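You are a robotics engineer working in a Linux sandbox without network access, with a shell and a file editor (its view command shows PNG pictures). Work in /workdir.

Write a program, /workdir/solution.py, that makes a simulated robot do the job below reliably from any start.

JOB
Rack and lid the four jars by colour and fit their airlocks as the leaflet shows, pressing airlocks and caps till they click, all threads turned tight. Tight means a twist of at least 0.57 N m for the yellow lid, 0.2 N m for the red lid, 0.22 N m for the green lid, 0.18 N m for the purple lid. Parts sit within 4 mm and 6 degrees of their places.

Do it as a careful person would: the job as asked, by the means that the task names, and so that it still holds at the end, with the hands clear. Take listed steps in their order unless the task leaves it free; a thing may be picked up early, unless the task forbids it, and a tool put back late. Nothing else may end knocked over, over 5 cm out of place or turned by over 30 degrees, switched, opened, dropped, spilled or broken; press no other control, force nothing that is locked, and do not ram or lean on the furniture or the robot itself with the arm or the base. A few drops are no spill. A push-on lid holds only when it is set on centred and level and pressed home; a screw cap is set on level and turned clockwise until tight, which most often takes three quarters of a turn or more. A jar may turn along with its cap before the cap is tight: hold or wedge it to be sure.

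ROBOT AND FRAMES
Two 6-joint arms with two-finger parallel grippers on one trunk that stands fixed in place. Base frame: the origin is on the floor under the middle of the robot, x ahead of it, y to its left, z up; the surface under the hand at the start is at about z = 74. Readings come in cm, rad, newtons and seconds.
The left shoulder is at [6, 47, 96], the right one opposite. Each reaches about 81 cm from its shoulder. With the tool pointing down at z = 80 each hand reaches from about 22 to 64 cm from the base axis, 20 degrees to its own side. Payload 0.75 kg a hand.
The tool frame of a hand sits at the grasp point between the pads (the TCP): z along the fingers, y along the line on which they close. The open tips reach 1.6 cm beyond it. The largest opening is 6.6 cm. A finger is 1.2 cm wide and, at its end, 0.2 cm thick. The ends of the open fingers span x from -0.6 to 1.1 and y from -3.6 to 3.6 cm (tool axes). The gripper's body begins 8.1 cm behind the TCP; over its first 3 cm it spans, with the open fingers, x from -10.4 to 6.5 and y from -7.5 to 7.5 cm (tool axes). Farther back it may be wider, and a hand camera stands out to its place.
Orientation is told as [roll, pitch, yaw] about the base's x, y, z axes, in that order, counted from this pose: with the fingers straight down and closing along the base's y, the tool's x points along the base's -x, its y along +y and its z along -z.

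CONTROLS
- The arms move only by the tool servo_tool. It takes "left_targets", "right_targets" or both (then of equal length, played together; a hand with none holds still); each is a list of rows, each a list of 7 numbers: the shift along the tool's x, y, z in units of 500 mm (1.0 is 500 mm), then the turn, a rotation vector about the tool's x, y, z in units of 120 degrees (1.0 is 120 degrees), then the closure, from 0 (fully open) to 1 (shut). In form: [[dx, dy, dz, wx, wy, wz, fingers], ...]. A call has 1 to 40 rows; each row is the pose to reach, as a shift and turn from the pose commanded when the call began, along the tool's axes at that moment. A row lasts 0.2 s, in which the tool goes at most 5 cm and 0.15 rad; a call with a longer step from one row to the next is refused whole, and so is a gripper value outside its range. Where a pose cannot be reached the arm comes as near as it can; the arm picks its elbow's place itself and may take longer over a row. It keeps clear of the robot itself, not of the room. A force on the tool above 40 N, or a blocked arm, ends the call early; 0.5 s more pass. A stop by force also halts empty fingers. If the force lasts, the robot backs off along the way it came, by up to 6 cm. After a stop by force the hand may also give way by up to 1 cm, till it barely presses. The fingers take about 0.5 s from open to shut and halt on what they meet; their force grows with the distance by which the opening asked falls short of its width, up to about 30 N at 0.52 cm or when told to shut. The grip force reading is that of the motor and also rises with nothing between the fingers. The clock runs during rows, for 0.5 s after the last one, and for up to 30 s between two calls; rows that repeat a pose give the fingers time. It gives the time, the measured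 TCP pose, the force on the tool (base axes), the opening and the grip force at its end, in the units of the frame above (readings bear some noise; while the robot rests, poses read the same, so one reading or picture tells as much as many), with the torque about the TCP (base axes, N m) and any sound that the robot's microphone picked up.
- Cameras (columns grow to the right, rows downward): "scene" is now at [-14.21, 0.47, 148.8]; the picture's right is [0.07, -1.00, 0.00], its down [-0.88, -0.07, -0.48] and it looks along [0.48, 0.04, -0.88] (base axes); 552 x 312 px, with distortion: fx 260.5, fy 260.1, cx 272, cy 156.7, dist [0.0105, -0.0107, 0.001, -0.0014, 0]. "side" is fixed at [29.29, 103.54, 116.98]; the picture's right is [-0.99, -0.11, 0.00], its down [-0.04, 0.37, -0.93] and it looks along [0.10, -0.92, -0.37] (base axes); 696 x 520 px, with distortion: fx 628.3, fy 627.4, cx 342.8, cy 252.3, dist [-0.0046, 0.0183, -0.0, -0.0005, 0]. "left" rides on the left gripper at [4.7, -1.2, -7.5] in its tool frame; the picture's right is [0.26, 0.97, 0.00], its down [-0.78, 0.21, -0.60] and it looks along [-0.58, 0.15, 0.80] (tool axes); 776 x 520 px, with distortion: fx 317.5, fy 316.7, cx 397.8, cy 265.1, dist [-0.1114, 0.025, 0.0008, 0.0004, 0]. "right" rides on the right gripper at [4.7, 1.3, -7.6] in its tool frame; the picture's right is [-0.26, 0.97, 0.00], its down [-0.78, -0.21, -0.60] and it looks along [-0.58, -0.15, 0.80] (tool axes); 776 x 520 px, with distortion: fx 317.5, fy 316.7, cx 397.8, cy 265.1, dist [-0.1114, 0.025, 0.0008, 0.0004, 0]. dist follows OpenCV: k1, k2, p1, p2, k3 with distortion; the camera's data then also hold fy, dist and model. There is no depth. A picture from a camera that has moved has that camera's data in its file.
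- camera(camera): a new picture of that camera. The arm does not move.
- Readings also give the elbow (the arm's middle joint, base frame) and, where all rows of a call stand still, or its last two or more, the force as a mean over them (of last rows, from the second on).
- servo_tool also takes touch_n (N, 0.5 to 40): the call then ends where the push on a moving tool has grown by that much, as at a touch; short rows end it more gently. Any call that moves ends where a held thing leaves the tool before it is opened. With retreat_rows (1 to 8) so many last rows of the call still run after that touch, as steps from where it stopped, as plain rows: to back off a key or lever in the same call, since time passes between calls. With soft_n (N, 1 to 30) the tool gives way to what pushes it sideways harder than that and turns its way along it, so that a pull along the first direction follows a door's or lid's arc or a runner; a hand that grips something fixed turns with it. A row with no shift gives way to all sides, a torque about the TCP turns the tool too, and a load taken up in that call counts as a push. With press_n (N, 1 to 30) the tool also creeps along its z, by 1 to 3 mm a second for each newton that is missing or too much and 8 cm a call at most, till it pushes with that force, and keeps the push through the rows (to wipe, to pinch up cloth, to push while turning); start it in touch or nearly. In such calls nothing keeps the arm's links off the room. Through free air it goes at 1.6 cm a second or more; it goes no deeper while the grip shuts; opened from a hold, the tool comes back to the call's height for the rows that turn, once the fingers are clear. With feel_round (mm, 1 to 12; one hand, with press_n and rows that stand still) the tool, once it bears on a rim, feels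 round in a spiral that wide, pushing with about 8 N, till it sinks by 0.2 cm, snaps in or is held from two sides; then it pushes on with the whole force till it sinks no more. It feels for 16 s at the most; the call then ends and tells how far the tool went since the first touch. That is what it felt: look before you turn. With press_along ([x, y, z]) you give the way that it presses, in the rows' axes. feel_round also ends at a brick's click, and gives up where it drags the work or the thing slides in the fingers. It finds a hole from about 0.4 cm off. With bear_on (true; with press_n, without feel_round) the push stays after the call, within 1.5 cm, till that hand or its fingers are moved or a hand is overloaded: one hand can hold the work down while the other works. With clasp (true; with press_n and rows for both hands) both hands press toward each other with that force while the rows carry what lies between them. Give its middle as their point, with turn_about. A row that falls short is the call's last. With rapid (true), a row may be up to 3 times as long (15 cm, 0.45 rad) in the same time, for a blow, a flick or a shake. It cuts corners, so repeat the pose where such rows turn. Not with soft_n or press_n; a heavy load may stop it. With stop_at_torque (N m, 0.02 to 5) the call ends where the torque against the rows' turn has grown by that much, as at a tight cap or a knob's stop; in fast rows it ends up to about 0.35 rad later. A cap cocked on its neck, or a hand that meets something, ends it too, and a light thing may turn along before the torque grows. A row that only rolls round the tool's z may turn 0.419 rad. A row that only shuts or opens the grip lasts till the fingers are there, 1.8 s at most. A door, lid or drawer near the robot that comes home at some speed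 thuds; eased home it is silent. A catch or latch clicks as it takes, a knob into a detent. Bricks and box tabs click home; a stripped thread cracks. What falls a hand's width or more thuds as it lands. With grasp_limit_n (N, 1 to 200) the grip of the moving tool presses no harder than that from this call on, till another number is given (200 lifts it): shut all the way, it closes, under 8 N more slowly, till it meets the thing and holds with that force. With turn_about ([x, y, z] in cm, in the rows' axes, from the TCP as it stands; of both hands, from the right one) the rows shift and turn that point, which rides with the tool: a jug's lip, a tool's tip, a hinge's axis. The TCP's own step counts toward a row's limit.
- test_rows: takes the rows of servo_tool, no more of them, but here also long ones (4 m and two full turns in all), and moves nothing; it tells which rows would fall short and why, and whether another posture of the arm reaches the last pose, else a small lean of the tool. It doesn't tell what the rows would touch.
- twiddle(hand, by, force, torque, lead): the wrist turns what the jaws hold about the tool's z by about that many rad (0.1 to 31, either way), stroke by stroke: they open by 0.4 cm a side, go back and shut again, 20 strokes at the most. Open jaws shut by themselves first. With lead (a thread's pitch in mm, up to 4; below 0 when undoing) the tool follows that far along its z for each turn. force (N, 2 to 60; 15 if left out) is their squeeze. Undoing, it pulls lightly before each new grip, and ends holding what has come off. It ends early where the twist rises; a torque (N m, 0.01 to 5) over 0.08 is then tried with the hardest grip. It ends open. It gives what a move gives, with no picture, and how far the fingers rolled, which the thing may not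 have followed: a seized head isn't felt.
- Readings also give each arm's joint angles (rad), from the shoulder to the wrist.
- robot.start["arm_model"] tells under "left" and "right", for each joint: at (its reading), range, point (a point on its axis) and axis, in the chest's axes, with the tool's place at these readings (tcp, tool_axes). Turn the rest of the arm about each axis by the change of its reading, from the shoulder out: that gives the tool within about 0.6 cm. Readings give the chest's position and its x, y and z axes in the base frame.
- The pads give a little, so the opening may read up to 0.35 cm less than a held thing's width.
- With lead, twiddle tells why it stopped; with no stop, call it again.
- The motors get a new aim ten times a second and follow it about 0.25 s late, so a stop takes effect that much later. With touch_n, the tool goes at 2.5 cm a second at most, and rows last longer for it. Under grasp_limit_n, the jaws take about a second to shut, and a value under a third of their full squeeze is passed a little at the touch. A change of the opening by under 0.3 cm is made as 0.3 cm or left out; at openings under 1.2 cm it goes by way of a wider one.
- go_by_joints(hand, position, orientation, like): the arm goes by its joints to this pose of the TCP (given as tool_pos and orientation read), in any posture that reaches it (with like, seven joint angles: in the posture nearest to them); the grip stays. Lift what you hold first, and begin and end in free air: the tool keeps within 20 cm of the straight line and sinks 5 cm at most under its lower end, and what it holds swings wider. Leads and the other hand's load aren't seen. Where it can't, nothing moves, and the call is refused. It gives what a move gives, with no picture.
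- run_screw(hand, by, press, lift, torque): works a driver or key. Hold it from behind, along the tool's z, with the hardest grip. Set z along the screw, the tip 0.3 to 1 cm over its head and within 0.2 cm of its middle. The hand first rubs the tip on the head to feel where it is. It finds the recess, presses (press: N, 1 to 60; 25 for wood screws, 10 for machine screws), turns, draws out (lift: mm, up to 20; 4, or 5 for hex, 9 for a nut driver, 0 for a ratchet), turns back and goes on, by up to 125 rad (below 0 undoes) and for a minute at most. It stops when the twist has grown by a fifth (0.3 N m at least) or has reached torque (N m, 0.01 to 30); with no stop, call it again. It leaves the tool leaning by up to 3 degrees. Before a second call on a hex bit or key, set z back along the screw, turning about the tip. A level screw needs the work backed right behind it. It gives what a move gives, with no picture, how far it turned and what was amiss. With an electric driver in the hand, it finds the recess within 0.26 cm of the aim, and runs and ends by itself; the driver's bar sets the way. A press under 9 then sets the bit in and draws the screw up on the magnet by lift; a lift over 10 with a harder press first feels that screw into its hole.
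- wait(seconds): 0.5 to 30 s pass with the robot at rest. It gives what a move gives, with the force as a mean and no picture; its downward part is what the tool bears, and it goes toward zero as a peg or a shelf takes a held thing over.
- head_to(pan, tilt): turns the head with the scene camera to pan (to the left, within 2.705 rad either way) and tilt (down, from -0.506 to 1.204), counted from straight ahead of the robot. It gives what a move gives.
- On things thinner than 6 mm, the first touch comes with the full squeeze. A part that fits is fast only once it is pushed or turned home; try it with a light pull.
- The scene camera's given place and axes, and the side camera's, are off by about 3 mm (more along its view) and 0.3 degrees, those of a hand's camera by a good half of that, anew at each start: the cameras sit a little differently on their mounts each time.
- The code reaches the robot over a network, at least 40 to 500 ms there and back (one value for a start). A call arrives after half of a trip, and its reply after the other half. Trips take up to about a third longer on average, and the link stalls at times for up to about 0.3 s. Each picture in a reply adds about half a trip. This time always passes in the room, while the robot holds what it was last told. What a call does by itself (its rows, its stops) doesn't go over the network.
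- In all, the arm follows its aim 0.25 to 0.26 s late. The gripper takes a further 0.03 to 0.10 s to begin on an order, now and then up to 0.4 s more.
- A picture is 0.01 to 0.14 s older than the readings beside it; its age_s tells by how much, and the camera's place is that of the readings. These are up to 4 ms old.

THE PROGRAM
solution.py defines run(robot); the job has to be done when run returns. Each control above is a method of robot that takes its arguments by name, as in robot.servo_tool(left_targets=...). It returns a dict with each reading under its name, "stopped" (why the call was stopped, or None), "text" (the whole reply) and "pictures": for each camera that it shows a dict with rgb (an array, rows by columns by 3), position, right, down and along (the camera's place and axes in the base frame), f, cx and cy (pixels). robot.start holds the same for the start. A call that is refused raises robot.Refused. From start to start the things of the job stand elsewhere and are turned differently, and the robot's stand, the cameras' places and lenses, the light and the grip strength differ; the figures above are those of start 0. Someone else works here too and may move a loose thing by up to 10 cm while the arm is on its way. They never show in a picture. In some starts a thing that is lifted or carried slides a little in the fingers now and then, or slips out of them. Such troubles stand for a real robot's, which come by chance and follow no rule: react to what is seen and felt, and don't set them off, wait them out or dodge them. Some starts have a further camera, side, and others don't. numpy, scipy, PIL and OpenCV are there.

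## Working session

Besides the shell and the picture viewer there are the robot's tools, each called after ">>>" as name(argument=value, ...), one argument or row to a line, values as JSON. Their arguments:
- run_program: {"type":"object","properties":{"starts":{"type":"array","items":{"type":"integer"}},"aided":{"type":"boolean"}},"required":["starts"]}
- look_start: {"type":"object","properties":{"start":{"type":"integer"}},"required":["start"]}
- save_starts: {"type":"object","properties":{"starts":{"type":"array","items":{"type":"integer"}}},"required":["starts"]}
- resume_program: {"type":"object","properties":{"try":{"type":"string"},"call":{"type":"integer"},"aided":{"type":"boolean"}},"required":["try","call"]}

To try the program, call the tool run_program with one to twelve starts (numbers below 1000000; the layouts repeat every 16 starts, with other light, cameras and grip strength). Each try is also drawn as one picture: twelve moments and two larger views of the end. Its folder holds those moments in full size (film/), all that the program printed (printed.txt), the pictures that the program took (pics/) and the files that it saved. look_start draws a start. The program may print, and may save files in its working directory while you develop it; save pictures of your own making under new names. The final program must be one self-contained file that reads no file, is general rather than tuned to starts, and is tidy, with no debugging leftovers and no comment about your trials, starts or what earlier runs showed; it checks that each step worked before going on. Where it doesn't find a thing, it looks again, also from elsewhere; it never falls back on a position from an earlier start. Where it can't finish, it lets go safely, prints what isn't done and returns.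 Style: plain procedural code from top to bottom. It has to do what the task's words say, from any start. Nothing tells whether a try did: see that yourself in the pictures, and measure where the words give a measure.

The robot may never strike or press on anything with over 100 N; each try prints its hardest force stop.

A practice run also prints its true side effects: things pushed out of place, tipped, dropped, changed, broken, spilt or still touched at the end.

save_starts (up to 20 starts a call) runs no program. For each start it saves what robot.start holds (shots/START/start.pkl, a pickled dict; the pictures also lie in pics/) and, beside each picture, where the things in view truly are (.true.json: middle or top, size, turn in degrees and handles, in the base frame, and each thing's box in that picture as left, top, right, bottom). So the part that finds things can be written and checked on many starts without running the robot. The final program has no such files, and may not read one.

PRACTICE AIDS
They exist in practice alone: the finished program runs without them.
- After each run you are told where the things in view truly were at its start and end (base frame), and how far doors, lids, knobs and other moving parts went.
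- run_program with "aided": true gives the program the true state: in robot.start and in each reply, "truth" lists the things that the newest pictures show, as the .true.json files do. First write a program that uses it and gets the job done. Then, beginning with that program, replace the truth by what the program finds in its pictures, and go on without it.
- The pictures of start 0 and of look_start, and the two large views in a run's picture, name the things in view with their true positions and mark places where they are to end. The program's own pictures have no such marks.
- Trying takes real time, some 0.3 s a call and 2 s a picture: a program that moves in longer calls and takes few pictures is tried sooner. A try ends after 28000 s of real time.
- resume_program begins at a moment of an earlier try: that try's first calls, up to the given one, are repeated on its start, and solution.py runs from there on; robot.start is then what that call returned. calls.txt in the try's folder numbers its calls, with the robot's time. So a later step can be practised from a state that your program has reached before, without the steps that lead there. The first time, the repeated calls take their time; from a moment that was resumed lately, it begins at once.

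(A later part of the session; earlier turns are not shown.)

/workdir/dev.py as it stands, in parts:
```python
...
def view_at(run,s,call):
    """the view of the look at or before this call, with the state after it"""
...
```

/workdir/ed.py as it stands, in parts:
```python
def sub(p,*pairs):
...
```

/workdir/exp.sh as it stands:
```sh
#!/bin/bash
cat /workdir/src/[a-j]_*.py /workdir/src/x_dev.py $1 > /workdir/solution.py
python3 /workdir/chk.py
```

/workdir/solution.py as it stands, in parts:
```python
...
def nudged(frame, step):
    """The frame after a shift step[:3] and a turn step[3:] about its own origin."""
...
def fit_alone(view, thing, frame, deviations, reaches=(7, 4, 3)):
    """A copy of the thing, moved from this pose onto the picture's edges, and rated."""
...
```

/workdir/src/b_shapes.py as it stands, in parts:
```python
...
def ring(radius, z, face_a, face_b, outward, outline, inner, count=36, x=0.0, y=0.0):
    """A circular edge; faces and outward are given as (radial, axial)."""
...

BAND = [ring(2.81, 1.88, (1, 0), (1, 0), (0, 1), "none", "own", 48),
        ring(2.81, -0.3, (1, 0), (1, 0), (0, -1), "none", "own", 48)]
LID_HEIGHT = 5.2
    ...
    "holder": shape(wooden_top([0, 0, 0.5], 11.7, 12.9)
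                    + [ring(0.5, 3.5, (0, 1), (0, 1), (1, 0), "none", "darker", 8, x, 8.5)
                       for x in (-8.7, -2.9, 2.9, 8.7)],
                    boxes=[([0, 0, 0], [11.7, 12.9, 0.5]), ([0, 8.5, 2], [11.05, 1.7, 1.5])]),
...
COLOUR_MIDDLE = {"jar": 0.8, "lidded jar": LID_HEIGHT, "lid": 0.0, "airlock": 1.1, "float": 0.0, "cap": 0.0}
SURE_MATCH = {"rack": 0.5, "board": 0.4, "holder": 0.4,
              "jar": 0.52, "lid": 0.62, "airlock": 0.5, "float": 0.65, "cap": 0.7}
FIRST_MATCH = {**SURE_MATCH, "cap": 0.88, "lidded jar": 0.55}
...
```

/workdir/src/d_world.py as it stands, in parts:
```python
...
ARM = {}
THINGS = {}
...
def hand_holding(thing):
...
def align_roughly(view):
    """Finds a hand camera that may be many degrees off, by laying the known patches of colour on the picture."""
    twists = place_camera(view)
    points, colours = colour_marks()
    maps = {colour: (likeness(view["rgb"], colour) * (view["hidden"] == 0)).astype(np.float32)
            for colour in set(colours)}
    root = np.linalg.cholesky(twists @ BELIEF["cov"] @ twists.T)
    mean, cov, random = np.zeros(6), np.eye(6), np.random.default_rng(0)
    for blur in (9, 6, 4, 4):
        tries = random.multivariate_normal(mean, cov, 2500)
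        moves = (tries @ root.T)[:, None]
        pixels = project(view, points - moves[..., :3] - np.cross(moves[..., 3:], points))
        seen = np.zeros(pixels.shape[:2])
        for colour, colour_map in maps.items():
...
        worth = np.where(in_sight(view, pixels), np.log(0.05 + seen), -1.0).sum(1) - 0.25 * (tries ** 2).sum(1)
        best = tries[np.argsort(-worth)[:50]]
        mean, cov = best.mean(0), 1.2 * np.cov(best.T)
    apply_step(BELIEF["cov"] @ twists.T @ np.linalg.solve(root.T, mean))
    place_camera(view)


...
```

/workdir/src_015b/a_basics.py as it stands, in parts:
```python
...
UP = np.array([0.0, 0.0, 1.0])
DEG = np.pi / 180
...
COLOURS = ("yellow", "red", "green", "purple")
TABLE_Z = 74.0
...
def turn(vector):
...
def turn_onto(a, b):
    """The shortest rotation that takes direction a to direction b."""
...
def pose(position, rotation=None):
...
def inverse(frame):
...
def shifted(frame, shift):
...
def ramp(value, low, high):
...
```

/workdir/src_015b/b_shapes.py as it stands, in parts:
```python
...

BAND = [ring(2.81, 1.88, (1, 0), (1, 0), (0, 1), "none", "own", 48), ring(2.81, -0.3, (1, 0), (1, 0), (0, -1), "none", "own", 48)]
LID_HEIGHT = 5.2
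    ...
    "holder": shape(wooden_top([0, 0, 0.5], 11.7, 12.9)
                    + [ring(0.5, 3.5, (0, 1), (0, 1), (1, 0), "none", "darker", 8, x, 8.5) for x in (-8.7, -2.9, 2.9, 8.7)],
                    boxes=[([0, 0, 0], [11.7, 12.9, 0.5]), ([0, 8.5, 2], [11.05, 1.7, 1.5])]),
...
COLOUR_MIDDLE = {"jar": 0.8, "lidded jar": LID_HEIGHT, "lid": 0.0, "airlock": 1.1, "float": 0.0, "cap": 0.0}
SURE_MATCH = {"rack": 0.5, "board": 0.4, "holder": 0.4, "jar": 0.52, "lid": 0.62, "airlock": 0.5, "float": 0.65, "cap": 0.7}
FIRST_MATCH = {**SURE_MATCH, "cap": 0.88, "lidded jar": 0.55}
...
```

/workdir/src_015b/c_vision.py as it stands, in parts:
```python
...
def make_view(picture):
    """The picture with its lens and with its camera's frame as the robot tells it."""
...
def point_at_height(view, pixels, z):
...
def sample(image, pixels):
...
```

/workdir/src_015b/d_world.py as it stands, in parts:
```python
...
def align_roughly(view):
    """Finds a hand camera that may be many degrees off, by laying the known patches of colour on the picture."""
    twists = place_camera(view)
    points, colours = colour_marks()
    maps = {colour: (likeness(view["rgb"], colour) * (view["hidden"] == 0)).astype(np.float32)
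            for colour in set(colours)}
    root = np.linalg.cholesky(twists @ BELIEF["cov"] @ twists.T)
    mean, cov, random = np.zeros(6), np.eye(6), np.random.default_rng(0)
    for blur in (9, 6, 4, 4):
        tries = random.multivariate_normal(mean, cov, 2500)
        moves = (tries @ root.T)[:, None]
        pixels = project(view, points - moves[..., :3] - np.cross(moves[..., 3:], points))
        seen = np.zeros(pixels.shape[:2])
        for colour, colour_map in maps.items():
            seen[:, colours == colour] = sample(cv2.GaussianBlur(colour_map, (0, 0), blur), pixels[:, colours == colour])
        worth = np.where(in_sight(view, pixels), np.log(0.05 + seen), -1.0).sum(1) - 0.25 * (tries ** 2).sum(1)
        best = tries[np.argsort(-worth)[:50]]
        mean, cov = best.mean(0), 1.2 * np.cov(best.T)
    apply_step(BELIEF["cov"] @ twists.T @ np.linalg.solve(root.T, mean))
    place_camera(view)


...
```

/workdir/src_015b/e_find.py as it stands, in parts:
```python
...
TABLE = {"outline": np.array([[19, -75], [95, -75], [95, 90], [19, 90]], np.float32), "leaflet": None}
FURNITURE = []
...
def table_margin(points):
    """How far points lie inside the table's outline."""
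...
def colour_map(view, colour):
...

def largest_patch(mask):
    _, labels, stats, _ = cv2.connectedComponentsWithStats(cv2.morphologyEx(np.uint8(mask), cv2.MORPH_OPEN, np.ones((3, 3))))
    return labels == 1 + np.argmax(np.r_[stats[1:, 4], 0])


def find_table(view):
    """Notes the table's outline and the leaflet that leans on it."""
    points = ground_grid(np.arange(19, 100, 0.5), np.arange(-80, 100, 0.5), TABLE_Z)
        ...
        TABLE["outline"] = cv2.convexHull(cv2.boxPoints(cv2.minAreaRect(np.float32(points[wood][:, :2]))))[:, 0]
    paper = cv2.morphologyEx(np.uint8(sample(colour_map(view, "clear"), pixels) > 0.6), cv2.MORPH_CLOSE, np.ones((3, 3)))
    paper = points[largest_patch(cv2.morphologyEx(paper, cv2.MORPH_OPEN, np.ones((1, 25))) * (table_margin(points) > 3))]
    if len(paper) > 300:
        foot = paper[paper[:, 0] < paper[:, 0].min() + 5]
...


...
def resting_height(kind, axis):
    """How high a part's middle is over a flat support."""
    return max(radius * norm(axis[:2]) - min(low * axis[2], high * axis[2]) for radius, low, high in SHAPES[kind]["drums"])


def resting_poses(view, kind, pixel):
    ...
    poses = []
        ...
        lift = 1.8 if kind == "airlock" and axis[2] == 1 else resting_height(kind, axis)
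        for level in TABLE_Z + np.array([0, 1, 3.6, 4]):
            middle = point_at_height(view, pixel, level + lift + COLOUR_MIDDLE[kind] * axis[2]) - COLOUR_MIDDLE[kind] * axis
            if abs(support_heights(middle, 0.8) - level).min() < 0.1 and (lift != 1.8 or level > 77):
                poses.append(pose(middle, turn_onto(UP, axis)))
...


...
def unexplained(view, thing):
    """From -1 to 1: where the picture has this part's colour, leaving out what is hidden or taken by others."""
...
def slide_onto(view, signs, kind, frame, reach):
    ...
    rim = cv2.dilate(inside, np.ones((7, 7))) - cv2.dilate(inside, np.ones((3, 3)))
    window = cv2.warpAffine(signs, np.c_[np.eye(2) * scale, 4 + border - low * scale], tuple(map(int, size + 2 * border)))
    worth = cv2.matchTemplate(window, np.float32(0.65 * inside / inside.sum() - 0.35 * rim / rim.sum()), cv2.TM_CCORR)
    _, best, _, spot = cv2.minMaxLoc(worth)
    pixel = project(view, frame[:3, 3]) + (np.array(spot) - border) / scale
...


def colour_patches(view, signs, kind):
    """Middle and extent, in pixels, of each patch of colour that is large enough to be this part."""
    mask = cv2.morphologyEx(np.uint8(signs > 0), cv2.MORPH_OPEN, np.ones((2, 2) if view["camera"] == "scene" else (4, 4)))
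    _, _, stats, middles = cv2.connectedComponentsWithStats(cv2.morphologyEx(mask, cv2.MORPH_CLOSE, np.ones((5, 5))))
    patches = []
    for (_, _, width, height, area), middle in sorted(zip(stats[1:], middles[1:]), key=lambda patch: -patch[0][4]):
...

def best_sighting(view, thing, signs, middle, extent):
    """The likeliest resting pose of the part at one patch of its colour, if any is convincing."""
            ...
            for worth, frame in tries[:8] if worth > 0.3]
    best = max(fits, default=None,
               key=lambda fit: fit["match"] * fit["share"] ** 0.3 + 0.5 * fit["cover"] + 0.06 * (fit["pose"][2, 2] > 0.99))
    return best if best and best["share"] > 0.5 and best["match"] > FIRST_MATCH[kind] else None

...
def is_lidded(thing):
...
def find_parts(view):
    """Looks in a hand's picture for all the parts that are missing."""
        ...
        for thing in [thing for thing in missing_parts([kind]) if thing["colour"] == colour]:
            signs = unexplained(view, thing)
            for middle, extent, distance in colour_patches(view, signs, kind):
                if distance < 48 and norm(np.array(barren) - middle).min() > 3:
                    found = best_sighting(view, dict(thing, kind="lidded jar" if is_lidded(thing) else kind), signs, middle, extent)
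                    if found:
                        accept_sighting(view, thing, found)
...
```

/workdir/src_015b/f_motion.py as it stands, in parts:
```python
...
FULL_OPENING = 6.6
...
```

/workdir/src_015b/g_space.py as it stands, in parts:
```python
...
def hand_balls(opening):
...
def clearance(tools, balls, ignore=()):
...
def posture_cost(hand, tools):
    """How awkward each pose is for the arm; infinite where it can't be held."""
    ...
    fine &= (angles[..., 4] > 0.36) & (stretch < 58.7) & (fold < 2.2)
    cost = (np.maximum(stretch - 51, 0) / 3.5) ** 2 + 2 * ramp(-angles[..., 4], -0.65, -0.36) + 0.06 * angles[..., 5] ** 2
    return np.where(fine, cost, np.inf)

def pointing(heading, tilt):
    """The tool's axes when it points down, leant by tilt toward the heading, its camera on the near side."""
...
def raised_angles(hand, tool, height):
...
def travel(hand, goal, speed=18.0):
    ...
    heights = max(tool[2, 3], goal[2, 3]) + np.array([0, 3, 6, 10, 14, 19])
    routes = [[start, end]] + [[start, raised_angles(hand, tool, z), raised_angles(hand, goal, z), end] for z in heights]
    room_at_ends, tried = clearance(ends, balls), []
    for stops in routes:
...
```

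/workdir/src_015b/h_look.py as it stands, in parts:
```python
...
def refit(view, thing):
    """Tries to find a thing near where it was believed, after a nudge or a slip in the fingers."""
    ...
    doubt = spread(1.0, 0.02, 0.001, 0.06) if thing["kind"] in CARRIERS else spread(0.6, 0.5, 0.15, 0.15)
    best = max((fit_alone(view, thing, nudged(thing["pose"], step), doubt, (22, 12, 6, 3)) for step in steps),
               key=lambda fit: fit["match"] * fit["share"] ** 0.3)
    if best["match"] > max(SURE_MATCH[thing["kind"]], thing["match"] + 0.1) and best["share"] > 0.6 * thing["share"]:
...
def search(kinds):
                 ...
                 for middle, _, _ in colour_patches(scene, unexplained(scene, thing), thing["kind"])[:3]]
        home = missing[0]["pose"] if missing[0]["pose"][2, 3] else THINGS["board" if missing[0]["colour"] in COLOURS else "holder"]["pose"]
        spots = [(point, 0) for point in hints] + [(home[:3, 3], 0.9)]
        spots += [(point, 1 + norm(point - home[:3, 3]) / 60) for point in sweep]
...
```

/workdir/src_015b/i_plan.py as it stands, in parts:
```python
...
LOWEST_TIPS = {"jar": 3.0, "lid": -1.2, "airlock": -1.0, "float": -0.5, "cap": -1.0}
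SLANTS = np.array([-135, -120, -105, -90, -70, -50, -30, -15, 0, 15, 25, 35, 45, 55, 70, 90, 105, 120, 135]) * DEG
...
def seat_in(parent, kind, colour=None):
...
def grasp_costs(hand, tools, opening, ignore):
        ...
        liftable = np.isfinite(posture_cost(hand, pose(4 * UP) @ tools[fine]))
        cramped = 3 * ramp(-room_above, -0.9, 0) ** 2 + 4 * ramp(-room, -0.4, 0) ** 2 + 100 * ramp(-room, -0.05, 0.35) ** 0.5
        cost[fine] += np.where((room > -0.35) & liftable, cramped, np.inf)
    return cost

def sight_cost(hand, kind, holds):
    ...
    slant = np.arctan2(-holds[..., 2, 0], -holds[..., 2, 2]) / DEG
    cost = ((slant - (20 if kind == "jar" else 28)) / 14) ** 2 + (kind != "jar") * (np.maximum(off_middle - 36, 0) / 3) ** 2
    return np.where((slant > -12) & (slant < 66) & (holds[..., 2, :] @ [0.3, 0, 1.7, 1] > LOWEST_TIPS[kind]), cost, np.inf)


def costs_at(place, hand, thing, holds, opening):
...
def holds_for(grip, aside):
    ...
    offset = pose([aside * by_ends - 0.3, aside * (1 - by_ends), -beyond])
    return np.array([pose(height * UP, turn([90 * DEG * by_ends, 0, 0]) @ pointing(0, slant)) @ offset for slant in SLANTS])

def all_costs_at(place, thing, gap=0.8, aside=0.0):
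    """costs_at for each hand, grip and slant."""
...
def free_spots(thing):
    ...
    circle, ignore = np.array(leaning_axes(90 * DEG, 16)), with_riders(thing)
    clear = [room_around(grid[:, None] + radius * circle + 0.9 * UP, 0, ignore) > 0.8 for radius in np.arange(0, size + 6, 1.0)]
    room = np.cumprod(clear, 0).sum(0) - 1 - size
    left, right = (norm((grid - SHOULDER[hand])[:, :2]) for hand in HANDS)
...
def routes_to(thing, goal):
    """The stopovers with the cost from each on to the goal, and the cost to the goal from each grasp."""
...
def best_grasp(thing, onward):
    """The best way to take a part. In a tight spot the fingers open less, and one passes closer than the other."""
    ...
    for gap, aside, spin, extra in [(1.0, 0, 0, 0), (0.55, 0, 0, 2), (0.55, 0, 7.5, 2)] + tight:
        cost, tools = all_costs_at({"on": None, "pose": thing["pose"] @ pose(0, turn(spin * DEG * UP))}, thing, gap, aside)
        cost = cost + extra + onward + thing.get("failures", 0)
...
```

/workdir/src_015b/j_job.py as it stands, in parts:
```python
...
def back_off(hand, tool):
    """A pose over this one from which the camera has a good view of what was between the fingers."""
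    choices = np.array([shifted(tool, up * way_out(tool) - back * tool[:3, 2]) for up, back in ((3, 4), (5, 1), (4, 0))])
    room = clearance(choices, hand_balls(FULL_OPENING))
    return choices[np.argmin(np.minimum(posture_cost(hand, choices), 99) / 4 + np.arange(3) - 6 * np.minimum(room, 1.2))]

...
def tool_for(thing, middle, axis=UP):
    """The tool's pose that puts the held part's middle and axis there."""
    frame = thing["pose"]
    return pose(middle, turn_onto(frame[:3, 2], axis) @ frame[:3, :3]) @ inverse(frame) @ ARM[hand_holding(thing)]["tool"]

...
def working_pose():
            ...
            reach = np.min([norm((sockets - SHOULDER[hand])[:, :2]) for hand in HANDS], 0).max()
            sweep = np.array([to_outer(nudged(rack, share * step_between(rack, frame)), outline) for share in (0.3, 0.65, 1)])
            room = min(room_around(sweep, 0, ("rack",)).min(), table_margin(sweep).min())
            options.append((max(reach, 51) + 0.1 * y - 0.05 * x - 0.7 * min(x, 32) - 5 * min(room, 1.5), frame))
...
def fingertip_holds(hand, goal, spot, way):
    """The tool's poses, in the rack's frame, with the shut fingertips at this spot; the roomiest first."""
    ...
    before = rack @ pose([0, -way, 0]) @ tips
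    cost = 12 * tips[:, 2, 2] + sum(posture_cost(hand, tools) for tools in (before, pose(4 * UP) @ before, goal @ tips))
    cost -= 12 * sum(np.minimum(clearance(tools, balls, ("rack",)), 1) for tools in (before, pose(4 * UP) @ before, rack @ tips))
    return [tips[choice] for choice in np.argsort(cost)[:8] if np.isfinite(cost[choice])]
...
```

```bash
cd /workdir && cp -r src src_015b && python3 - <<'E'
from ed import *
sub('b','''BAND = [ring(2.81, 1.88, (1, 0), (1, 0), (0, 1), "none", "own", 48), ring(''','''BAND = [ring(2.81, 1.88, (1, 0), (1, 0), (0, 1), "none", "own", 48),
        ring(''',
'''"darker", 8, x, 8.5) for x in''','''"darker", 8, x, 8.5)
                       for x in''',
'''"holder": 0.4, "jar": 0.52''','''"holder": 0.4,
              "jar": 0.52''')
sub('d','''            seen[:, colours == colour] = sample(cv2.GaussianBlur(colour_map, (0, 0), blur), pixels[:, colours == colour])''',
'''            blurred = cv2.GaussianBlur(colour_map, (0, 0), blur)
            seen[:, colours == colour] = sample(blurred, pixels[:, colours == colour])''')
sub('e','''def largest_patch(mask):
    _, labels, stats, _ = cv2.connectedComponentsWithStats(cv2.morphologyEx(np.uint8(mask), cv2.MORPH_OPEN, np.ones((3, 3))))
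''','''def without_specks(mask, height, width):
    return cv2.morphologyEx(np.uint8(mask), cv2.MORPH_OPEN, np.ones((height, width)))


def without_gaps(mask, size):
    return cv2.morphologyEx(np.uint8(mask), cv2.MORPH_CLOSE, np.ones((size, size)))


def largest_patch(mask):
    _, labels, stats, _ = cv2.connectedComponentsWithStats(without_specks(mask, 3, 3))
''','''    paper = cv2.morphologyEx(np.uint8(sample(colour_map(view, "clear"), pixels) > 0.6), cv2.MORPH_CLOSE, np.ones((3, 3)))
    paper = points[largest_patch(cv2.morphologyEx(paper, cv2.MORPH_OPEN, np.ones((1, 25))) * (table_margin(points) > 3))]
''','''    paper = without_gaps(sample(colour_map(view, "clear"), pixels) > 0.6, 3)
    paper = points[largest_patch(without_specks(paper, 1, 25) * (table_margin(points) > 3))]
''','''min(low * axis[2], high * axis[2]) for radius''','''min(low * axis[2], high * axis[2])
               for radius''',
'''        for level in TABLE_Z + np.array([0, 1, 3.6, 4]):
            middle = point_at_height(view, pixel, level + lift + COLOUR_MIDDLE[kind] * axis[2]) - COLOUR_MIDDLE[kind] * axis
''','''        to_colour = COLOUR_MIDDLE[kind] * axis
        for level in TABLE_Z + np.array([0, 1, 3.6, 4]):
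            middle = point_at_height(view, pixel, level + lift + to_colour[2]) - to_colour
''','''    window = cv2.warpAffine(signs, np.c_[np.eye(2) * scale, 4 + border - low * scale], tuple(map(int, size + 2 * border)))
''','''    window = cv2.warpAffine(signs, np.c_[np.eye(2) * scale, 4 + border - low * scale],
                            tuple(map(int, size + 2 * border)))
''','''    mask = cv2.morphologyEx(np.uint8(signs > 0), cv2.MORPH_OPEN, np.ones((2, 2) if view["camera"] == "scene" else (4, 4)))
    _, _, stats, middles = cv2.connectedComponentsWithStats(cv2.morphologyEx(mask, cv2.MORPH_CLOSE, np.ones((5, 5))))
''','''    speck = 2 if view["camera"] == "scene" else 4
    _, _, stats, middles = cv2.connectedComponentsWithStats(without_gaps(without_specks(signs > 0, speck, speck), 5))
''','''    best = max(fits, default=None,
               key=lambda fit: fit["match"] * fit["share"] ** 0.3 + 0.5 * fit["cover"] + 0.06 * (fit["pose"][2, 2] > 0.99))
''','''    best = max(fits, default=None, key=lambda fit: merit(fit) + 0.5 * fit["cover"] + 0.06 * (fit["pose"][2, 2] > 0.99))
''','''def best_sighting(view, thing, signs, middle, extent):''','''def merit(fit):
    return fit["match"] * fit["share"] ** 0.3


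def best_sighting(view, thing, signs, middle, extent):''',
'''            signs = unexplained(view, thing)
            for middle, extent, distance in colour_patches(view, signs, kind):
                if distance < 48:
                    found = best_sighting(view, dict(thing, kind="lidded jar" if is_lidded(thing) else kind), signs, middle, extent)
''','''            signs, sought = unexplained(view, thing), dict(thing, kind="lidded jar" if is_lidded(thing) else kind)
            for middle, extent, distance in colour_patches(view, signs, kind):
                if distance < 48:
                    found = best_sighting(view, sought, signs, middle, extent)
''')
sub('g','''    cost = (np.maximum(stretch - 51, 0) / 3.5) ** 2 + 2 * ramp(-angles[..., 4], -0.65, -0.36) + 0.06 * angles[..., 5] ** 2
    return np.where(fine, cost, np.inf)''','''    cost = (np.maximum(stretch - 51, 0) / 3.5) ** 2 + 2 * ramp(-angles[..., 4], -0.65, -0.36)
    return np.where(fine, cost + 0.06 * angles[..., 5] ** 2, np.inf)''',
'''    routes = [[start, end]] + [[start, raised_angles(hand, tool, z), raised_angles(hand, goal, z), end] for z in heights]''',
'''    routes = [[start, end]]
    routes += [[start, raised_angles(hand, tool, z), raised_angles(hand, goal, z), end] for z in heights]''')
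sub('h','''        home = missing[0]["pose"] if missing[0]["pose"][2, 3] else THINGS["board" if missing[0]["colour"] in COLOURS else "holder"]["pose"]
''','''        board = THINGS["board" if missing[0]["colour"] in COLOURS else "holder"]
        home = (missing[0] if missing[0]["pose"][2, 3] else board)["pose"]
''','''for step in steps),
               key=lambda fit: fit["match"] * fit["share"] ** 0.3)''','''for step in steps), key=merit)''')
sub('i','''        cramped = 3 * ramp(-room_above, -0.9, 0) ** 2 + 4 * ramp(-room, -0.4, 0) ** 2 + 100 * ramp(-room, -0.05, 0.35) ** 0.5
        cost[fine] += np.where((room > -0.35) & liftable, cramped, np.inf)''','''        cramped = 3 * ramp(-room_above, -0.9, 0) ** 2 + 4 * ramp(-room, -0.4, 0) ** 2
        touching = 100 * ramp(-room, -0.05, 0.35) ** 0.5
        cost[fine] += np.where((room > -0.35) & liftable, cramped + touching, np.inf)''',
'''    cost = ((slant - (20 if kind == "jar" else 28)) / 14) ** 2 + (kind != "jar") * (np.maximum(off_middle - 36, 0) / 3) ** 2
    return np.where((slant > -12) & (slant < 66) & (holds[..., 2, :] @ [0.3, 0, 1.7, 1] > LOWEST_TIPS[kind]), cost, np.inf)''',
'''    cost = ((slant - (20 if kind == "jar" else 28)) / 14) ** 2
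    cost += (kind != "jar") * (np.maximum(off_middle - 36, 0) / 3) ** 2
    tips = holds[..., 2, :] @ [0.3, 0, 1.7, 1]
    return np.where((slant > -12) & (slant < 66) & (tips > LOWEST_TIPS[kind]), cost, np.inf)''',
'''    return np.array([pose(height * UP, turn([90 * DEG * by_ends, 0, 0]) @ pointing(0, slant)) @ offset for slant in SLANTS])''',
'''    across = turn([90 * DEG * by_ends, 0, 0])
    return np.array([pose(height * UP, across @ pointing(0, slant)) @ offset for slant in SLANTS])''',
'''0, ignore) > 0.8 for radius in''','''0, ignore) > 0.8
             for radius in''',
'''        cost, tools = all_costs_at({"on": None, "pose": thing["pose"] @ pose(0, turn(spin * DEG * UP))}, thing, gap, aside)''',
'''        place = {"on": None, "pose": thing["pose"] @ pose(0, turn(spin * DEG * UP))}
        cost, tools = all_costs_at(place, thing, gap, aside)''')
sub('j','''back * tool[:3, 2]) for up, back in''','''back * tool[:3, 2])
                        for up, back in''',
'''    room = clearance(choices, hand_balls(FULL_OPENING))
    return choices[np.argmin(np.minimum(posture_cost(hand, choices), 99) / 4 + np.arange(3) - 6 * np.minimum(room, 1.2))]''',
'''    room = np.minimum(clearance(choices, hand_balls(FULL_OPENING)), 1.2)
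    return choices[np.argmin(np.minimum(posture_cost(hand, choices), 99) / 4 + np.arange(3) - 6 * room)]''',
'''    frame = thing["pose"]
    return pose(middle, turn_onto(frame[:3, 2], axis) @ frame[:3, :3]) @ inverse(frame) @ ARM[hand_holding(thing)]["tool"]''',
'''    frame, tool = thing["pose"], ARM[hand_holding(thing)]["tool"]
    return pose(middle, turn_onto(frame[:3, 2], axis) @ frame[:3, :3]) @ inverse(frame) @ tool''',
'''outline) for share in (0.3, 0.65, 1)])''','''outline)
                              for share in (0.3, 0.65, 1)])''',
'''    cost = 12 * tips[:, 2, 2] + sum(posture_cost(hand, tools) for tools in (before, pose(4 * UP) @ before, goal @ tips))
    cost -= 12 * sum(np.minimum(clearance(tools, balls, ("rack",)), 1) for tools in (before, pose(4 * UP) @ before, rack @ tips))''',
'''    above = pose(4 * UP) @ before
    cost = 12 * tips[:, 2, 2] + sum(posture_cost(hand, tools) for tools in (before, above, goal @ tips))
    cost -= 12 * sum(np.minimum(clearance(tools, balls, ("rack",)), 1) for tools in (before, above, rack @ tips))''')
E
sed -i 's/len(l)>125/len(l)>120/' chk.py; ./exp.sh; cat src/c_vision.py; cat src/k.py | head -5
```

```text
unused: [] 2209 lines; long: [790, 801, 802, 854, 871, 926, 935, 966, 986, 1262, 1283, 1412, 1509, 1520, 1521, 1536, 1560, 1601, 1658, 1660, 1729, 2097, 2112]


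# ---------------------------------------------------------------- pictures

def make_view(picture):
    """The picture with its lens and with its camera's frame as the robot tells it."""
    left, _, right = np.linalg.svd(np.array([picture["right"], picture["down"], picture["along"]]).T)
    rgb = cv2.GaussianBlur(np.asarray(picture["rgb"], np.float32), (0, 0), 0.7)
    lens = (picture["f"], picture.get("fy", picture["f"]), picture["cx"] - 0.5, picture["cy"] - 0.5,
            *picture.get("dist", np.zeros(5))[:4])
    return {"rgb": rgb, "lens": lens, "frame": pose(picture["position"], left @ right),
            "hidden": np.zeros(rgb.shape[:2], np.uint8)}


def project(view, points):
    """Pixels of points; points behind the camera fall far outside the picture."""
    fx, fy, cx, cy, k1, k2, p1, p2 = view["lens"]
    inner = to_inner(view["frame"], points)
    depth = np.maximum(inner[..., 2], 0.25 * norm(inner[..., :2]) + 1e-6)
    x, y = inner[..., 0] / depth, inner[..., 1] / depth
    r2 = x * x + y * y
    gain = 1 + k1 * r2 + k2 * r2 * r2
    return np.stack([fx * (x * gain + 2 * p1 * x * y + p2 * (r2 + 2 * x * x)) + cx,
                     fy * (y * gain + 2 * p2 * x * y + p1 * (r2 + 2 * y * y)) + cy], -1)


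def sight_lines(view, pixels):
    fx, fy, cx, cy = view["lens"][:4]
    flat = cv2.undistortPoints(np.asarray(pixels, float).reshape(-1, 1, 2),
                               np.array([[fx, 0, cx], [0, fy, cy], [0, 0, 1]]), np.array(view["lens"][4:]))
    lines = unit(np.c_[flat.reshape(-1, 2), np.ones(len(flat))]) @ view["frame"][:3, :3].T
    return lines.reshape(np.shape(pixels)[:-1] + (3,))


def point_at_height(view, pixels, z):
    lines, eye = sight_lines(view, pixels), view["frame"][:3, 3]
    return eye + lines * ((z - eye[2]) / np.minimum(lines[..., 2:], -1e-3))


def in_sight(view, pixels, border=3):
    height, width = view["hidden"].shape
    x, y = np.rint(np.clip(pixels, -1, 9999)).astype(int).T
    inside = (x >= border) & (x < width - border) & (y >= border) & (y < height - border)
    return (inside & (view["hidden"][np.clip(y, 0, height - 1), np.clip(x, 0, width - 1)] == 0)).T


def sample(image, pixels):
    flat = np.asarray(pixels, np.float32).reshape(len(pixels), -1, 2)
    values = cv2.remap(image, flat[..., 0], flat[..., 1], cv2.INTER_LINEAR, borderMode=cv2.BORDER_REPLICATE)
    return values.reshape(np.shape(pixels)[:-1] + image.shape[2:])


def hide_fingers(view, tool, opening):
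    blend = np.linspace(0, 1, 5)[:, None, None, None]
    for side in (-1, 1):
        for piece in FINGER:
            corners = (piece + [0, opening / 2, 0]) * [1, side, 1]
            points = (corners[:, None] * blend + corners[None] * (1 - blend)).reshape(-1, 3)
            pixels = np.clip(project(view, to_outer(tool, points)), -3000, 3000)
            cv2.fillConvexPoly(view["hidden"], cv2.convexHull(pixels.astype(np.int32)), 1)
    near = cv2.dilate(view["hidden"], np.ones((25, 25), np.uint8)) > 0
    core = cv2.erode(view["hidden"], np.ones((13, 13), np.uint8)) > 0
    black = (view["rgb"].max(2) < 75) & (np.ptp(view["rgb"], axis=2) < 28)
    view["hidden"] = cv2.dilate((core | (near & black)).astype(np.uint8), np.ones((7, 7), np.uint8))


def chroma(rgb):
    logs = np.log(rgb + 8)
    return logs[..., 0] - logs[..., 1], logs[..., 2] - logs[..., 1]


def warmth_of(rgb):
    return np.subtract(*chroma(rgb))


def likeness(rgb, colour):
    """How well pixels match a part's colour, from 0 to 1."""
    red, blue = chroma(rgb)
    if colour == "yellow":
        return ramp(-red - blue, 0.28, 0.44) * ramp(red, -0.05, 0.03)
    if colour == "red":
        return ramp(red + blue, 0.1, 0.3) * ramp(-blue, -0.15, -0.05) * ramp(red, 0.2, 0.35)
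    if colour == "green":
        return ramp(-red, 0.03, 0.15) * ramp(-blue, 0.08, 0.2)
    if colour == "purple":
        return ramp(red, 0.03, 0.13) * ramp(blue, 0.05, 0.2)
    if colour == "blue":
        return ramp(blue - red, 0.15, 0.35) * ramp(-red, 0.0, 0.1) * ramp(blue, -0.02, 0.06)
    grey = ramp(-np.hypot(red - 0.03, blue + 0.05), -0.3, -0.16)
    return grey * (ramp(rgb[..., 1], 60, 110) if colour == "white" else ramp(rgb[..., 1], 45, 70))


# ---------------------------------------------------------------- matching shapes to edges

def outline_of(kind, frame, eye):
    """The edge points that face the eye: position, tangent, outward direction, cue, edge number."""
    rows, eye = SHAPES[kind]["edges"], to_inner(frame, eye)
    toward = unit(eye - rows[:, :3])
    a, b = ((rows[:, i:i + 3] * toward).sum(1) + (norm(rows[:, i:i + 3]) == 0) for i in (6, 9))
    is_outline = (np.maximum(a, b) > 0.03) & (np.minimum(a, b) < 0.03)
    cue = np.where(is_outline, rows[:, 15], np.where(np.minimum(a, b) > 0.15, rows[:, 16], 0))
    outward = np.where(is_outline[:, None], rows[:, 6:9] + rows[:, 9:12], rows[:, 12:15])
    found = [np.c_[rows[:, :6], outward, cue, rows[:, 17]][cue > 0]]
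    for number, (r0, z0, r1, z1, flank_cue) in enumerate(SHAPES[kind]["flanks"]):
        cosine = (r0 + (r1 - r0) * (eye[2] - z0) / (z1 - z0)) / (norm(eye[:2]) + 1e-9)
        if abs(cosine) < 0.8:
            for side in (-1, 1):
                angle = np.arctan2(eye[1], eye[0]) + side * np.arccos(cosine)
                radial = np.array([np.cos(angle), np.sin(angle), 0])
                line = straight(radial * r0 + UP * z0, radial * r1 + UP * z1, UP, UP, radial, flank_cue, "none", 0.33)
                found.append(np.c_[line[:, :6], line[:, 12:16], np.full(len(line), 100 + number)])
    found, rotation = np.vstack(found), frame[:3, :3].T
    return np.c_[to_outer(frame, found[:, :3]), found[:, 3:6] @ rotation, found[:, 6:9] @ rotation, found[:, 9:]]


def slab_span(start, way, low, high):
    way = np.where(abs(way) < 1e-9, 1e-9, way)
    a, b = (low - start) / way, (high - start) / way
    return np.minimum(a, b), np.maximum(a, b)


def blocks_sight(solid, frame, points, eye, grow):
    """Which of the points the thing hides from the eye."""
    start = to_inner(frame, points)
    way = to_inner(frame, eye) - start
    blocked = np.zeros(len(points), bool)
    for middle, half in solid["boxes"]:
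        enter, leave = slab_span(start - middle, way, -np.array(half) - grow, np.array(half) + grow)
        blocked |= np.maximum(enter.max(1), 0) < np.minimum(leave.min(1), 1)
    for radius, low, high in solid["drums"]:
        enter, leave = slab_span(start[:, 2], way[:, 2], low - grow, high + grow)
        length2 = (way[:, :2] ** 2).sum(1) + 1e-9
        nearest = -(start[:, :2] * way[:, :2]).sum(1) / length2
        room = (radius + grow) ** 2 - ((start[:, :2] + nearest[:, None] * way[:, :2]) ** 2).sum(1)
        half = np.sqrt(np.maximum(room, 0) / length2)
        blocked |= np.maximum(np.maximum(enter, nearest - half), 0) < np.minimum(np.minimum(leave, nearest + half), 1)
    return blocked


def visible_edges(view, thing, scene):
    """The thing's edge points that this picture can show, with their pixels and pixel gradients."""
    eye = view["frame"][:3, 3]
    rows = outline_of(thing["kind"], thing["pose"], eye)
    whole = max(len(rows), 1)
    rows = rows[in_sight(view, project(view, rows[:, :3]))]
    line = thing["pose"][:3, 3] - eye
    reach = np.hypot(SHAPES[thing["kind"]]["radius"], SHAPES[thing["kind"]]["half"])
    for other in scene:
        offset = other["pose"][:3, 3] - eye
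        apart = norm(offset - line * np.clip(offset @ line / (line @ line), 0, 1))
        other_reach = np.hypot(SHAPES[other["kind"]]["radius"], SHAPES[other["kind"]]["half"])
        if len(rows) and other["name"] != thing["name"] and apart < reach + other_reach:
            lifted = rows[:, :3] + 0.5 * unit(eye - rows[:, :3])
            grow = -0.2 if SHAPES[other["kind"]]["boxes"] else 0.1
            rows = rows[~blocks_sight(SHAPES[other["kind"]], other["pose"], lifted, eye, grow)]
    if len(rows) and thing["kind"] in ("airlock", "holder", "jar"):
        lifted = rows[:, :3] + 0.8 * unit(eye - rows[:, :3])
        rows = rows[~blocks_sight(SHAPES[thing["kind"]], thing["pose"], lifted, eye, -0.1)]
    pixels = project(view, rows[:, :3])
    slopes = (project(view, rows[:, None, :3] + 0.01 * np.eye(3)) - pixels[:, None]) / 0.01
    tangent, outward = (np.einsum("nk,nkp->np", rows[:, i:i + 3], slopes) for i in (3, 6))
    normal = unit(tangent[:, ::-1] * [1, -1])
    normal *= np.where((normal * outward).sum(1) < 0, -1, 1)[:, None]
    return {"points": rows[:, :3], "pixels": pixels, "normal": normal, "cue": rows[:, 9].astype(int),
            "number": rows[:, 10].astype(int), "slope": np.einsum("nkp,np->nk", slopes, normal),
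            "share": len(rows) / whole}


def cue_response(cue, colour, profile):
    """Along each profile: a strength that peaks on an edge, and how much that edge is of the sought sort."""
    inside, middle, outside = profile[:, :-6], profile[:, 3:-3], profile[:, 6:]
    if cue in ("line", "pale line"):
        weights = [-1 / 3] * 3 if cue == "line" else [0, 0, 1]
        a, m, b = inside @ weights, middle @ weights, outside @ weights
        return 2 * m - a - b, ramp((m - np.maximum(a, b)) / (abs(a + b) / 2 + 10), 0.03, 0.15)
    strength = norm(profile[:, 4:-2] - profile[:, 2:-4])
    inside, outside = profile[:, 1:-5], profile[:, 5:-1]
    sharp = ramp(strength / (middle.mean(-1) + 25), 0.03, 0.16)
    lighter = np.log((inside.mean(-1) + 8) / (outside.mean(-1) + 8))
    if cue == "darker":
        fitting = ramp(-lighter, 0.02, 0.2)
    elif cue == "brighter":
        fitting = ramp(lighter, 0.02, 0.2)
    elif cue == "greyer":
        own, around = (np.hypot(*chroma(side)) for side in (profile[:, :-6], profile[:, 6:]))
        fitting = np.maximum(ramp(around - own, 0.02, 0.11), 0.9 * ramp(-np.maximum(own, around), -0.4, -0.3))
        fitting = fitting * ramp(inside[..., 1], 30, 50)
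    elif cue == "pale":
        fitting = ramp(warmth_of(outside) - warmth_of(inside), 0.03, 0.16) * ramp(inside[..., 1], 40, 60)
        fitting = np.maximum(fitting, likeness(inside, "white"))
    elif cue == "hole":
        fitting = ramp(-lighter, 0.1, 0.4) * likeness(outside, colour)
    elif cue == "any":
        fitting = 1.0
    elif cue == "crease":
        fitting = likeness(inside, colour) * likeness(outside, colour) * ramp(abs(lighter), 0.04, 0.2)
    else:
        colour = colour if cue == "own" else cue
        fitting = likeness(inside, colour) * (1 - 0.85 * likeness(profile[:, 6:], colour))
        if colour == "blue":
            own, around = warmth_of(profile[:, :-6]), warmth_of(profile[:, 6:])
            fitting = np.maximum(fitting, ramp(around - own, 0.08, 0.25) * ramp(-own, -0.45, -0.25) * (lighter < 0.25))
    return strength, sharp * fitting


def search_edges(view, edges, colour, reach):
    """Adds to each edge point its likeliest matches along the normal: offsets in pixels, and scores."""
    steps = np.arange(-reach - 4, reach + 5)
    normal = edges["normal"]
    spots = edges["pixels"][:, None] + steps[:, None] * normal[:, None]
    along = (normal[:, ::-1] * [1, -1])[:, None]
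    profile = sum(sample(view["rgb"], spots + k * along) for k in (-1, 0, 1)) / 3
    strength = np.zeros((len(normal), 2 * reach + 3))
    score = np.zeros_like(strength)
    for cue in np.unique(edges["cue"]):
        rows = edges["cue"] == cue
        strength[rows], score[rows] = cue_response(CUES[cue], colour, profile[rows])
    before, here, after = strength[:, :-2], strength[:, 1:-1], strength[:, 2:]
    score = score[:, 1:-1] * (here > before) * (here >= after) * in_sight(view, spots[:, 4:-4], 2)
    offset = steps[4:-4] + np.clip(0.5 * (after - before) / np.maximum(2 * here - before - after, 1e-6), -0.5, 0.5)
    best = np.argsort(0.002 * abs(offset) * (score > 0) - score, axis=1)[:, :3]
    edges["offset"] = np.take_along_axis(offset, best, 1)
    edges["score"] = np.take_along_axis(score, best, 1)
    return edges


def pose_slopes(edges, pivot):
    """Pixels that each edge point moves along its normal for a shift, and a turn about the pivot."""
    return np.c_[edges["slope"], np.cross(edges["points"] - pivot, edges["slope"])]


def agreement(offset, score, moved, width):
    return score * np.exp(-0.5 * ((offset - moved[..., None]) / width) ** 2)


def match_of(edges):
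    """From 0 to 1: how well the edge points lie on their matches."""
    width = np.hypot(1.5, 0.04 * norm(edges["slope"]))[:, None]
    return agreement(edges["offset"], edges["score"], np.zeros(len(width)), width).max(1).mean()


def solve_edges(slopes, offset, score, information, mean, width, noise):
    """The step that best lays the edge points on their matches, given a Gaussian belief about it.

    Matches are weighed softly within a width that shrinks. Also returns the points' weights.
    """
    step = np.zeros(len(mean))
    for width in np.geomspace(width, np.maximum(0.4 * width, 0.9), 5):
        pull = agreement(offset, score, slopes @ step, np.reshape(width, (-1, 1)))
        total = pull.sum(1)
        aim = (pull * offset).sum(1) / (total + 1e-9)
        weight = total / (total + 0.25) / (noise ** 2 + (width - 0.9) ** 2)
        step = np.linalg.solve(information + slopes.T @ (slopes * weight[:, None]),
                               information @ mean + slopes.T @ (weight * aim))
    return step, weight
import numpy as np, pickle, time, os
from scipy.spatial.transform import Rotation as Rot
np.set_printoptions(precision=2,suppress=True,linewidth=170)
R0=np.diag([-1.,1,-1])
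def rot(v): return Rot.from_rotvec(v).as_matrix()Traceback (most recent call last):
  File "<stdin>", line 11, in <module>
  File "/workdir/ed.py", line 6, in sub
    assert a in s,(p,a);s=s.replace(a,b)
           ^^^^^^
AssertionError: ('/workdir/src/e_find.py', '            signs = unexplained(view, thing)\n            for middle, extent, distance in colour_patches(view, signs, kind):\n                if distance < 48:\n                    found = best_sighting(view, dict(thing, kind="lidded jar" if is_lidded(thing) else kind), signs, middle, extent)\n')
```

```bash
cd /workdir && python3 - <<'E'
from ed import *
sub('e','''def largest_patch(mask):
    _, labels, stats, _ = cv2.connectedComponentsWithStats(cv2.morphologyEx(np.uint8(mask), cv2.MORPH_OPEN, np.ones((3, 3))))
''','''def without_specks(mask, height, width):
    return cv2.morphologyEx(np.uint8(mask), cv2.MORPH_OPEN, np.ones((height, width)))


def without_gaps(mask, size):
    return cv2.morphologyEx(np.uint8(mask), cv2.MORPH_CLOSE, np.ones((size, size)))


def largest_patch(mask):
    _, labels, stats, _ = cv2.connectedComponentsWithStats(without_specks(mask, 3, 3))
''','''    paper = cv2.morphologyEx(np.uint8(sample(colour_map(view, "clear"), pixels) > 0.6), cv2.MORPH_CLOSE, np.ones((3, 3)))
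    paper = points[largest_patch(cv2.morphologyEx(paper, cv2.MORPH_OPEN, np.ones((1, 25))) * (table_margin(points) > 3))]
''','''    paper = without_gaps(sample(colour_map(view, "clear"), pixels) > 0.6, 3)
    paper = points[largest_patch(without_specks(paper, 1, 25) * (table_margin(points) > 3))]
''','''min(low * axis[2], high * axis[2]) for radius''','''min(low * axis[2], high * axis[2])
               for radius''',
'''        for level in TABLE_Z + np.array([0, 1, 3.6, 4]):
            middle = point_at_height(view, pixel, level + lift + COLOUR_MIDDLE[kind] * axis[2]) - COLOUR_MIDDLE[kind] * axis
''','''        to_colour = COLOUR_MIDDLE[kind] * axis
        for level in TABLE_Z + np.array([0, 1, 3.6, 4]):
            middle = point_at_height(view, pixel, level + lift + to_colour[2]) - to_colour
''','''    window = cv2.warpAffine(signs, np.c_[np.eye(2) * scale, 4 + border - low * scale], tuple(map(int, size + 2 * border)))
''','''    window = cv2.warpAffine(signs, np.c_[np.eye(2) * scale, 4 + border - low * scale],
                            tuple(map(int, size + 2 * border)))
''','''    mask = cv2.morphologyEx(np.uint8(signs > 0), cv2.MORPH_OPEN, np.ones((2, 2) if view["camera"] == "scene" else (4, 4)))
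    _, _, stats, middles = cv2.connectedComponentsWithStats(cv2.morphologyEx(mask, cv2.MORPH_CLOSE, np.ones((5, 5))))
''','''    speck = 2 if view["camera"] == "scene" else 4
    _, _, stats, middles = cv2.connectedComponentsWithStats(without_gaps(without_specks(signs > 0, speck, speck), 5))
''','''    best = max(fits, default=None,
               key=lambda fit: fit["match"] * fit["share"] ** 0.3 + 0.5 * fit["cover"] + 0.06 * (fit["pose"][2, 2] > 0.99))
''','''    best = max(fits, default=None, key=lambda fit: merit(fit) + 0.5 * fit["cover"] + 0.06 * (fit["pose"][2, 2] > 0.99))
''','''def best_sighting(view, thing, signs, middle, extent):''','''def merit(fit):
    return fit["match"] * fit["share"] ** 0.3


def best_sighting(view, thing, signs, middle, extent):''',
'''            signs = unexplained(view, thing)
''','''            signs, sought = unexplained(view, thing), dict(thing, kind="lidded jar" if is_lidded(thing) else kind)
''','''best_sighting(view, dict(thing, kind="lidded jar" if is_lidded(thing) else kind), signs''','''best_sighting(view, sought, signs''')
sub('g','''    cost = (np.maximum(stretch - 51, 0) / 3.5) ** 2 + 2 * ramp(-angles[..., 4], -0.65, -0.36) + 0.06 * angles[..., 5] ** 2
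    return np.where(fine, cost, np.inf)''','''    cost = (np.maximum(stretch - 51, 0) / 3.5) ** 2 + 2 * ramp(-angles[..., 4], -0.65, -0.36)
    return np.where(fine, cost + 0.06 * angles[..., 5] ** 2, np.inf)''',
'''    routes = [[start, end]] + [[start, raised_angles(hand, tool, z), raised_angles(hand, goal, z), end] for z in heights]''',
'''    routes = [[start, end]]
    routes += [[start, raised_angles(hand, tool, z), raised_angles(hand, goal, z), end] for z in heights]''')
sub('h','''        home = missing[0]["pose"] if missing[0]["pose"][2, 3] else THINGS["board" if missing[0]["colour"] in COLOURS else "holder"]["pose"]
''','''        board = THINGS["board" if missing[0]["colour"] in COLOURS else "holder"]
        home = (missing[0] if missing[0]["pose"][2, 3] else board)["pose"]
''','''for step in steps),
               key=lambda fit: fit["match"] * fit["share"] ** 0.3)''','''for step in steps), key=merit)''')
sub('i','''        cramped = 3 * ramp(-room_above, -0.9, 0) ** 2 + 4 * ramp(-room, -0.4, 0) ** 2 + 100 * ramp(-room, -0.05, 0.35) ** 0.5
        cost[fine] += np.where((room > -0.35) & liftable, cramped, np.inf)''','''        cramped = 3 * ramp(-room_above, -0.9, 0) ** 2 + 4 * ramp(-room, -0.4, 0) ** 2
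        touching = 100 * ramp(-room, -0.05, 0.35) ** 0.5
        cost[fine] += np.where((room > -0.35) & liftable, cramped + touching, np.inf)''',
'''    cost = ((slant - (20 if kind == "jar" else 28)) / 14) ** 2 + (kind != "jar") * (np.maximum(off_middle - 36, 0) / 3) ** 2
    return np.where((slant > -12) & (slant < 66) & (holds[..., 2, :] @ [0.3, 0, 1.7, 1] > LOWEST_TIPS[kind]), cost, np.inf)''',
'''    cost = ((slant - (20 if kind == "jar" else 28)) / 14) ** 2
    cost += (kind != "jar") * (np.maximum(off_middle - 36, 0) / 3) ** 2
    tips = holds[..., 2, :] @ [0.3, 0, 1.7, 1]
    return np.where((slant > -12) & (slant < 66) & (tips > LOWEST_TIPS[kind]), cost, np.inf)''',
'''    return np.array([pose(height * UP, turn([90 * DEG * by_ends, 0, 0]) @ pointing(0, slant)) @ offset for slant in SLANTS])''',
'''    across = turn([90 * DEG * by_ends, 0, 0])
    return np.array([pose(height * UP, across @ pointing(0, slant)) @ offset for slant in SLANTS])''',
'''0, ignore) > 0.8 for radius in''','''0, ignore) > 0.8
             for radius in''',
'''        cost, tools = all_costs_at({"on": None, "pose": thing["pose"] @ pose(0, turn(spin * DEG * UP))}, thing, gap, aside)''',
'''        place = {"on": None, "pose": thing["pose"] @ pose(0, turn(spin * DEG * UP))}
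        cost, tools = all_costs_at(place, thing, gap, aside)''')
sub('j','''back * tool[:3, 2]) for up, back in''','''back * tool[:3, 2])
                        for up, back in''',
'''    room = clearance(choices, hand_balls(FULL_OPENING))
    return choices[np.argmin(np.minimum(posture_cost(hand, choices), 99) / 4 + np.arange(3) - 6 * np.minimum(room, 1.2))]''',
'''    room = np.minimum(clearance(choices, hand_balls(FULL_OPENING)), 1.2)
    return choices[np.argmin(np.minimum(posture_cost(hand, choices), 99) / 4 + np.arange(3) - 6 * room)]''',
'''    frame = thing["pose"]
    return pose(middle, turn_onto(frame[:3, 2], axis) @ frame[:3, :3]) @ inverse(frame) @ ARM[hand_holding(thing)]["tool"]''',
'''    frame, tool = thing["pose"], ARM[hand_holding(thing)]["tool"]
    return pose(middle, turn_onto(frame[:3, 2], axis) @ frame[:3, :3]) @ inverse(frame) @ tool''',
'''outline) for share in (0.3, 0.65, 1)])''','''outline)
                              for share in (0.3, 0.65, 1)])''',
'''    cost = 12 * tips[:, 2, 2] + sum(posture_cost(hand, tools) for tools in (before, pose(4 * UP) @ before, goal @ tips))
    cost -= 12 * sum(np.minimum(clearance(tools, balls, ("rack",)), 1) for tools in (before, pose(4 * UP) @ before, rack @ tips))''',
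'''    above = pose(4 * UP) @ before
    cost = 12 * tips[:, 2, 2] + sum(posture_cost(hand, tools) for tools in (before, above, goal @ tips))
    cost -= 12 * sum(np.minimum(clearance(tools, balls, ("rack",)), 1) for tools in (before, above, rack @ tips))''')
E
./exp.sh; python3 - <<'E'
exec(open("/workdir/dev.py").read())
# smoke test of the edited functions
v=view_at(15,8,585);t=THINGS['airlock 4'];g=seat_in(THINGS['green lid'],'airlock');p,o=routes_to(t,g);print(best_grasp(t,o)['cost'])
t['known']=False;find_parts(v);print(t['known'],t['pose'][:3,3]);refit(v,t)
print(len(fingertip_holds('left',shifted(THINGS['rack']['pose'],[6,0,0]),[-16,-5.5,.8],1)))
s=pickle.load(open('/workdir/shots/3/start.pkl','rb'));v=make_view(s['pictures']['scene']);v['camera']='scene';FURNITURE.clear();find_table(v);print(TABLE['outline'],len(FURNITURE))
E
```

```text
unused: [] 2233 lines; long: [1343]
6.1210503881945915
True [ 68.37 -34.69  75.83]
8
[[ 22.  -59. ]
 [ 99.5 -59. ]
 [ 99.5  63.5]
 [ 22.   63.5]] 1
```

```bash
cd /workdir && python3 - <<'E'
from ed import *
sub('h','''    best = max((fit_alone(view, thing, nudged(thing["pose"], step), doubt, (22, 12, 6, 3)) for step in steps), key=merit)''',
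'''    fits = [fit_alone(view, thing, nudged(thing["pose"], step), doubt, (22, 12, 6, 3)) for step in steps]
    best = max(fits, key=merit)''')
E
cat > fin.sh <<'E'
#!/bin/bash
cat /workdir/src/[a-j]_*.py > /workdir/solution.py
python3 /workdir/chk.py
E
chmod +x fin.sh; ./exp.sh; df -h /workdir | tail -1; du -sh runs
```

```text
unused: [] 2234 lines; long: []
/dev/vda        252G  7.7G   74G  10% /
6.1G	runs
```

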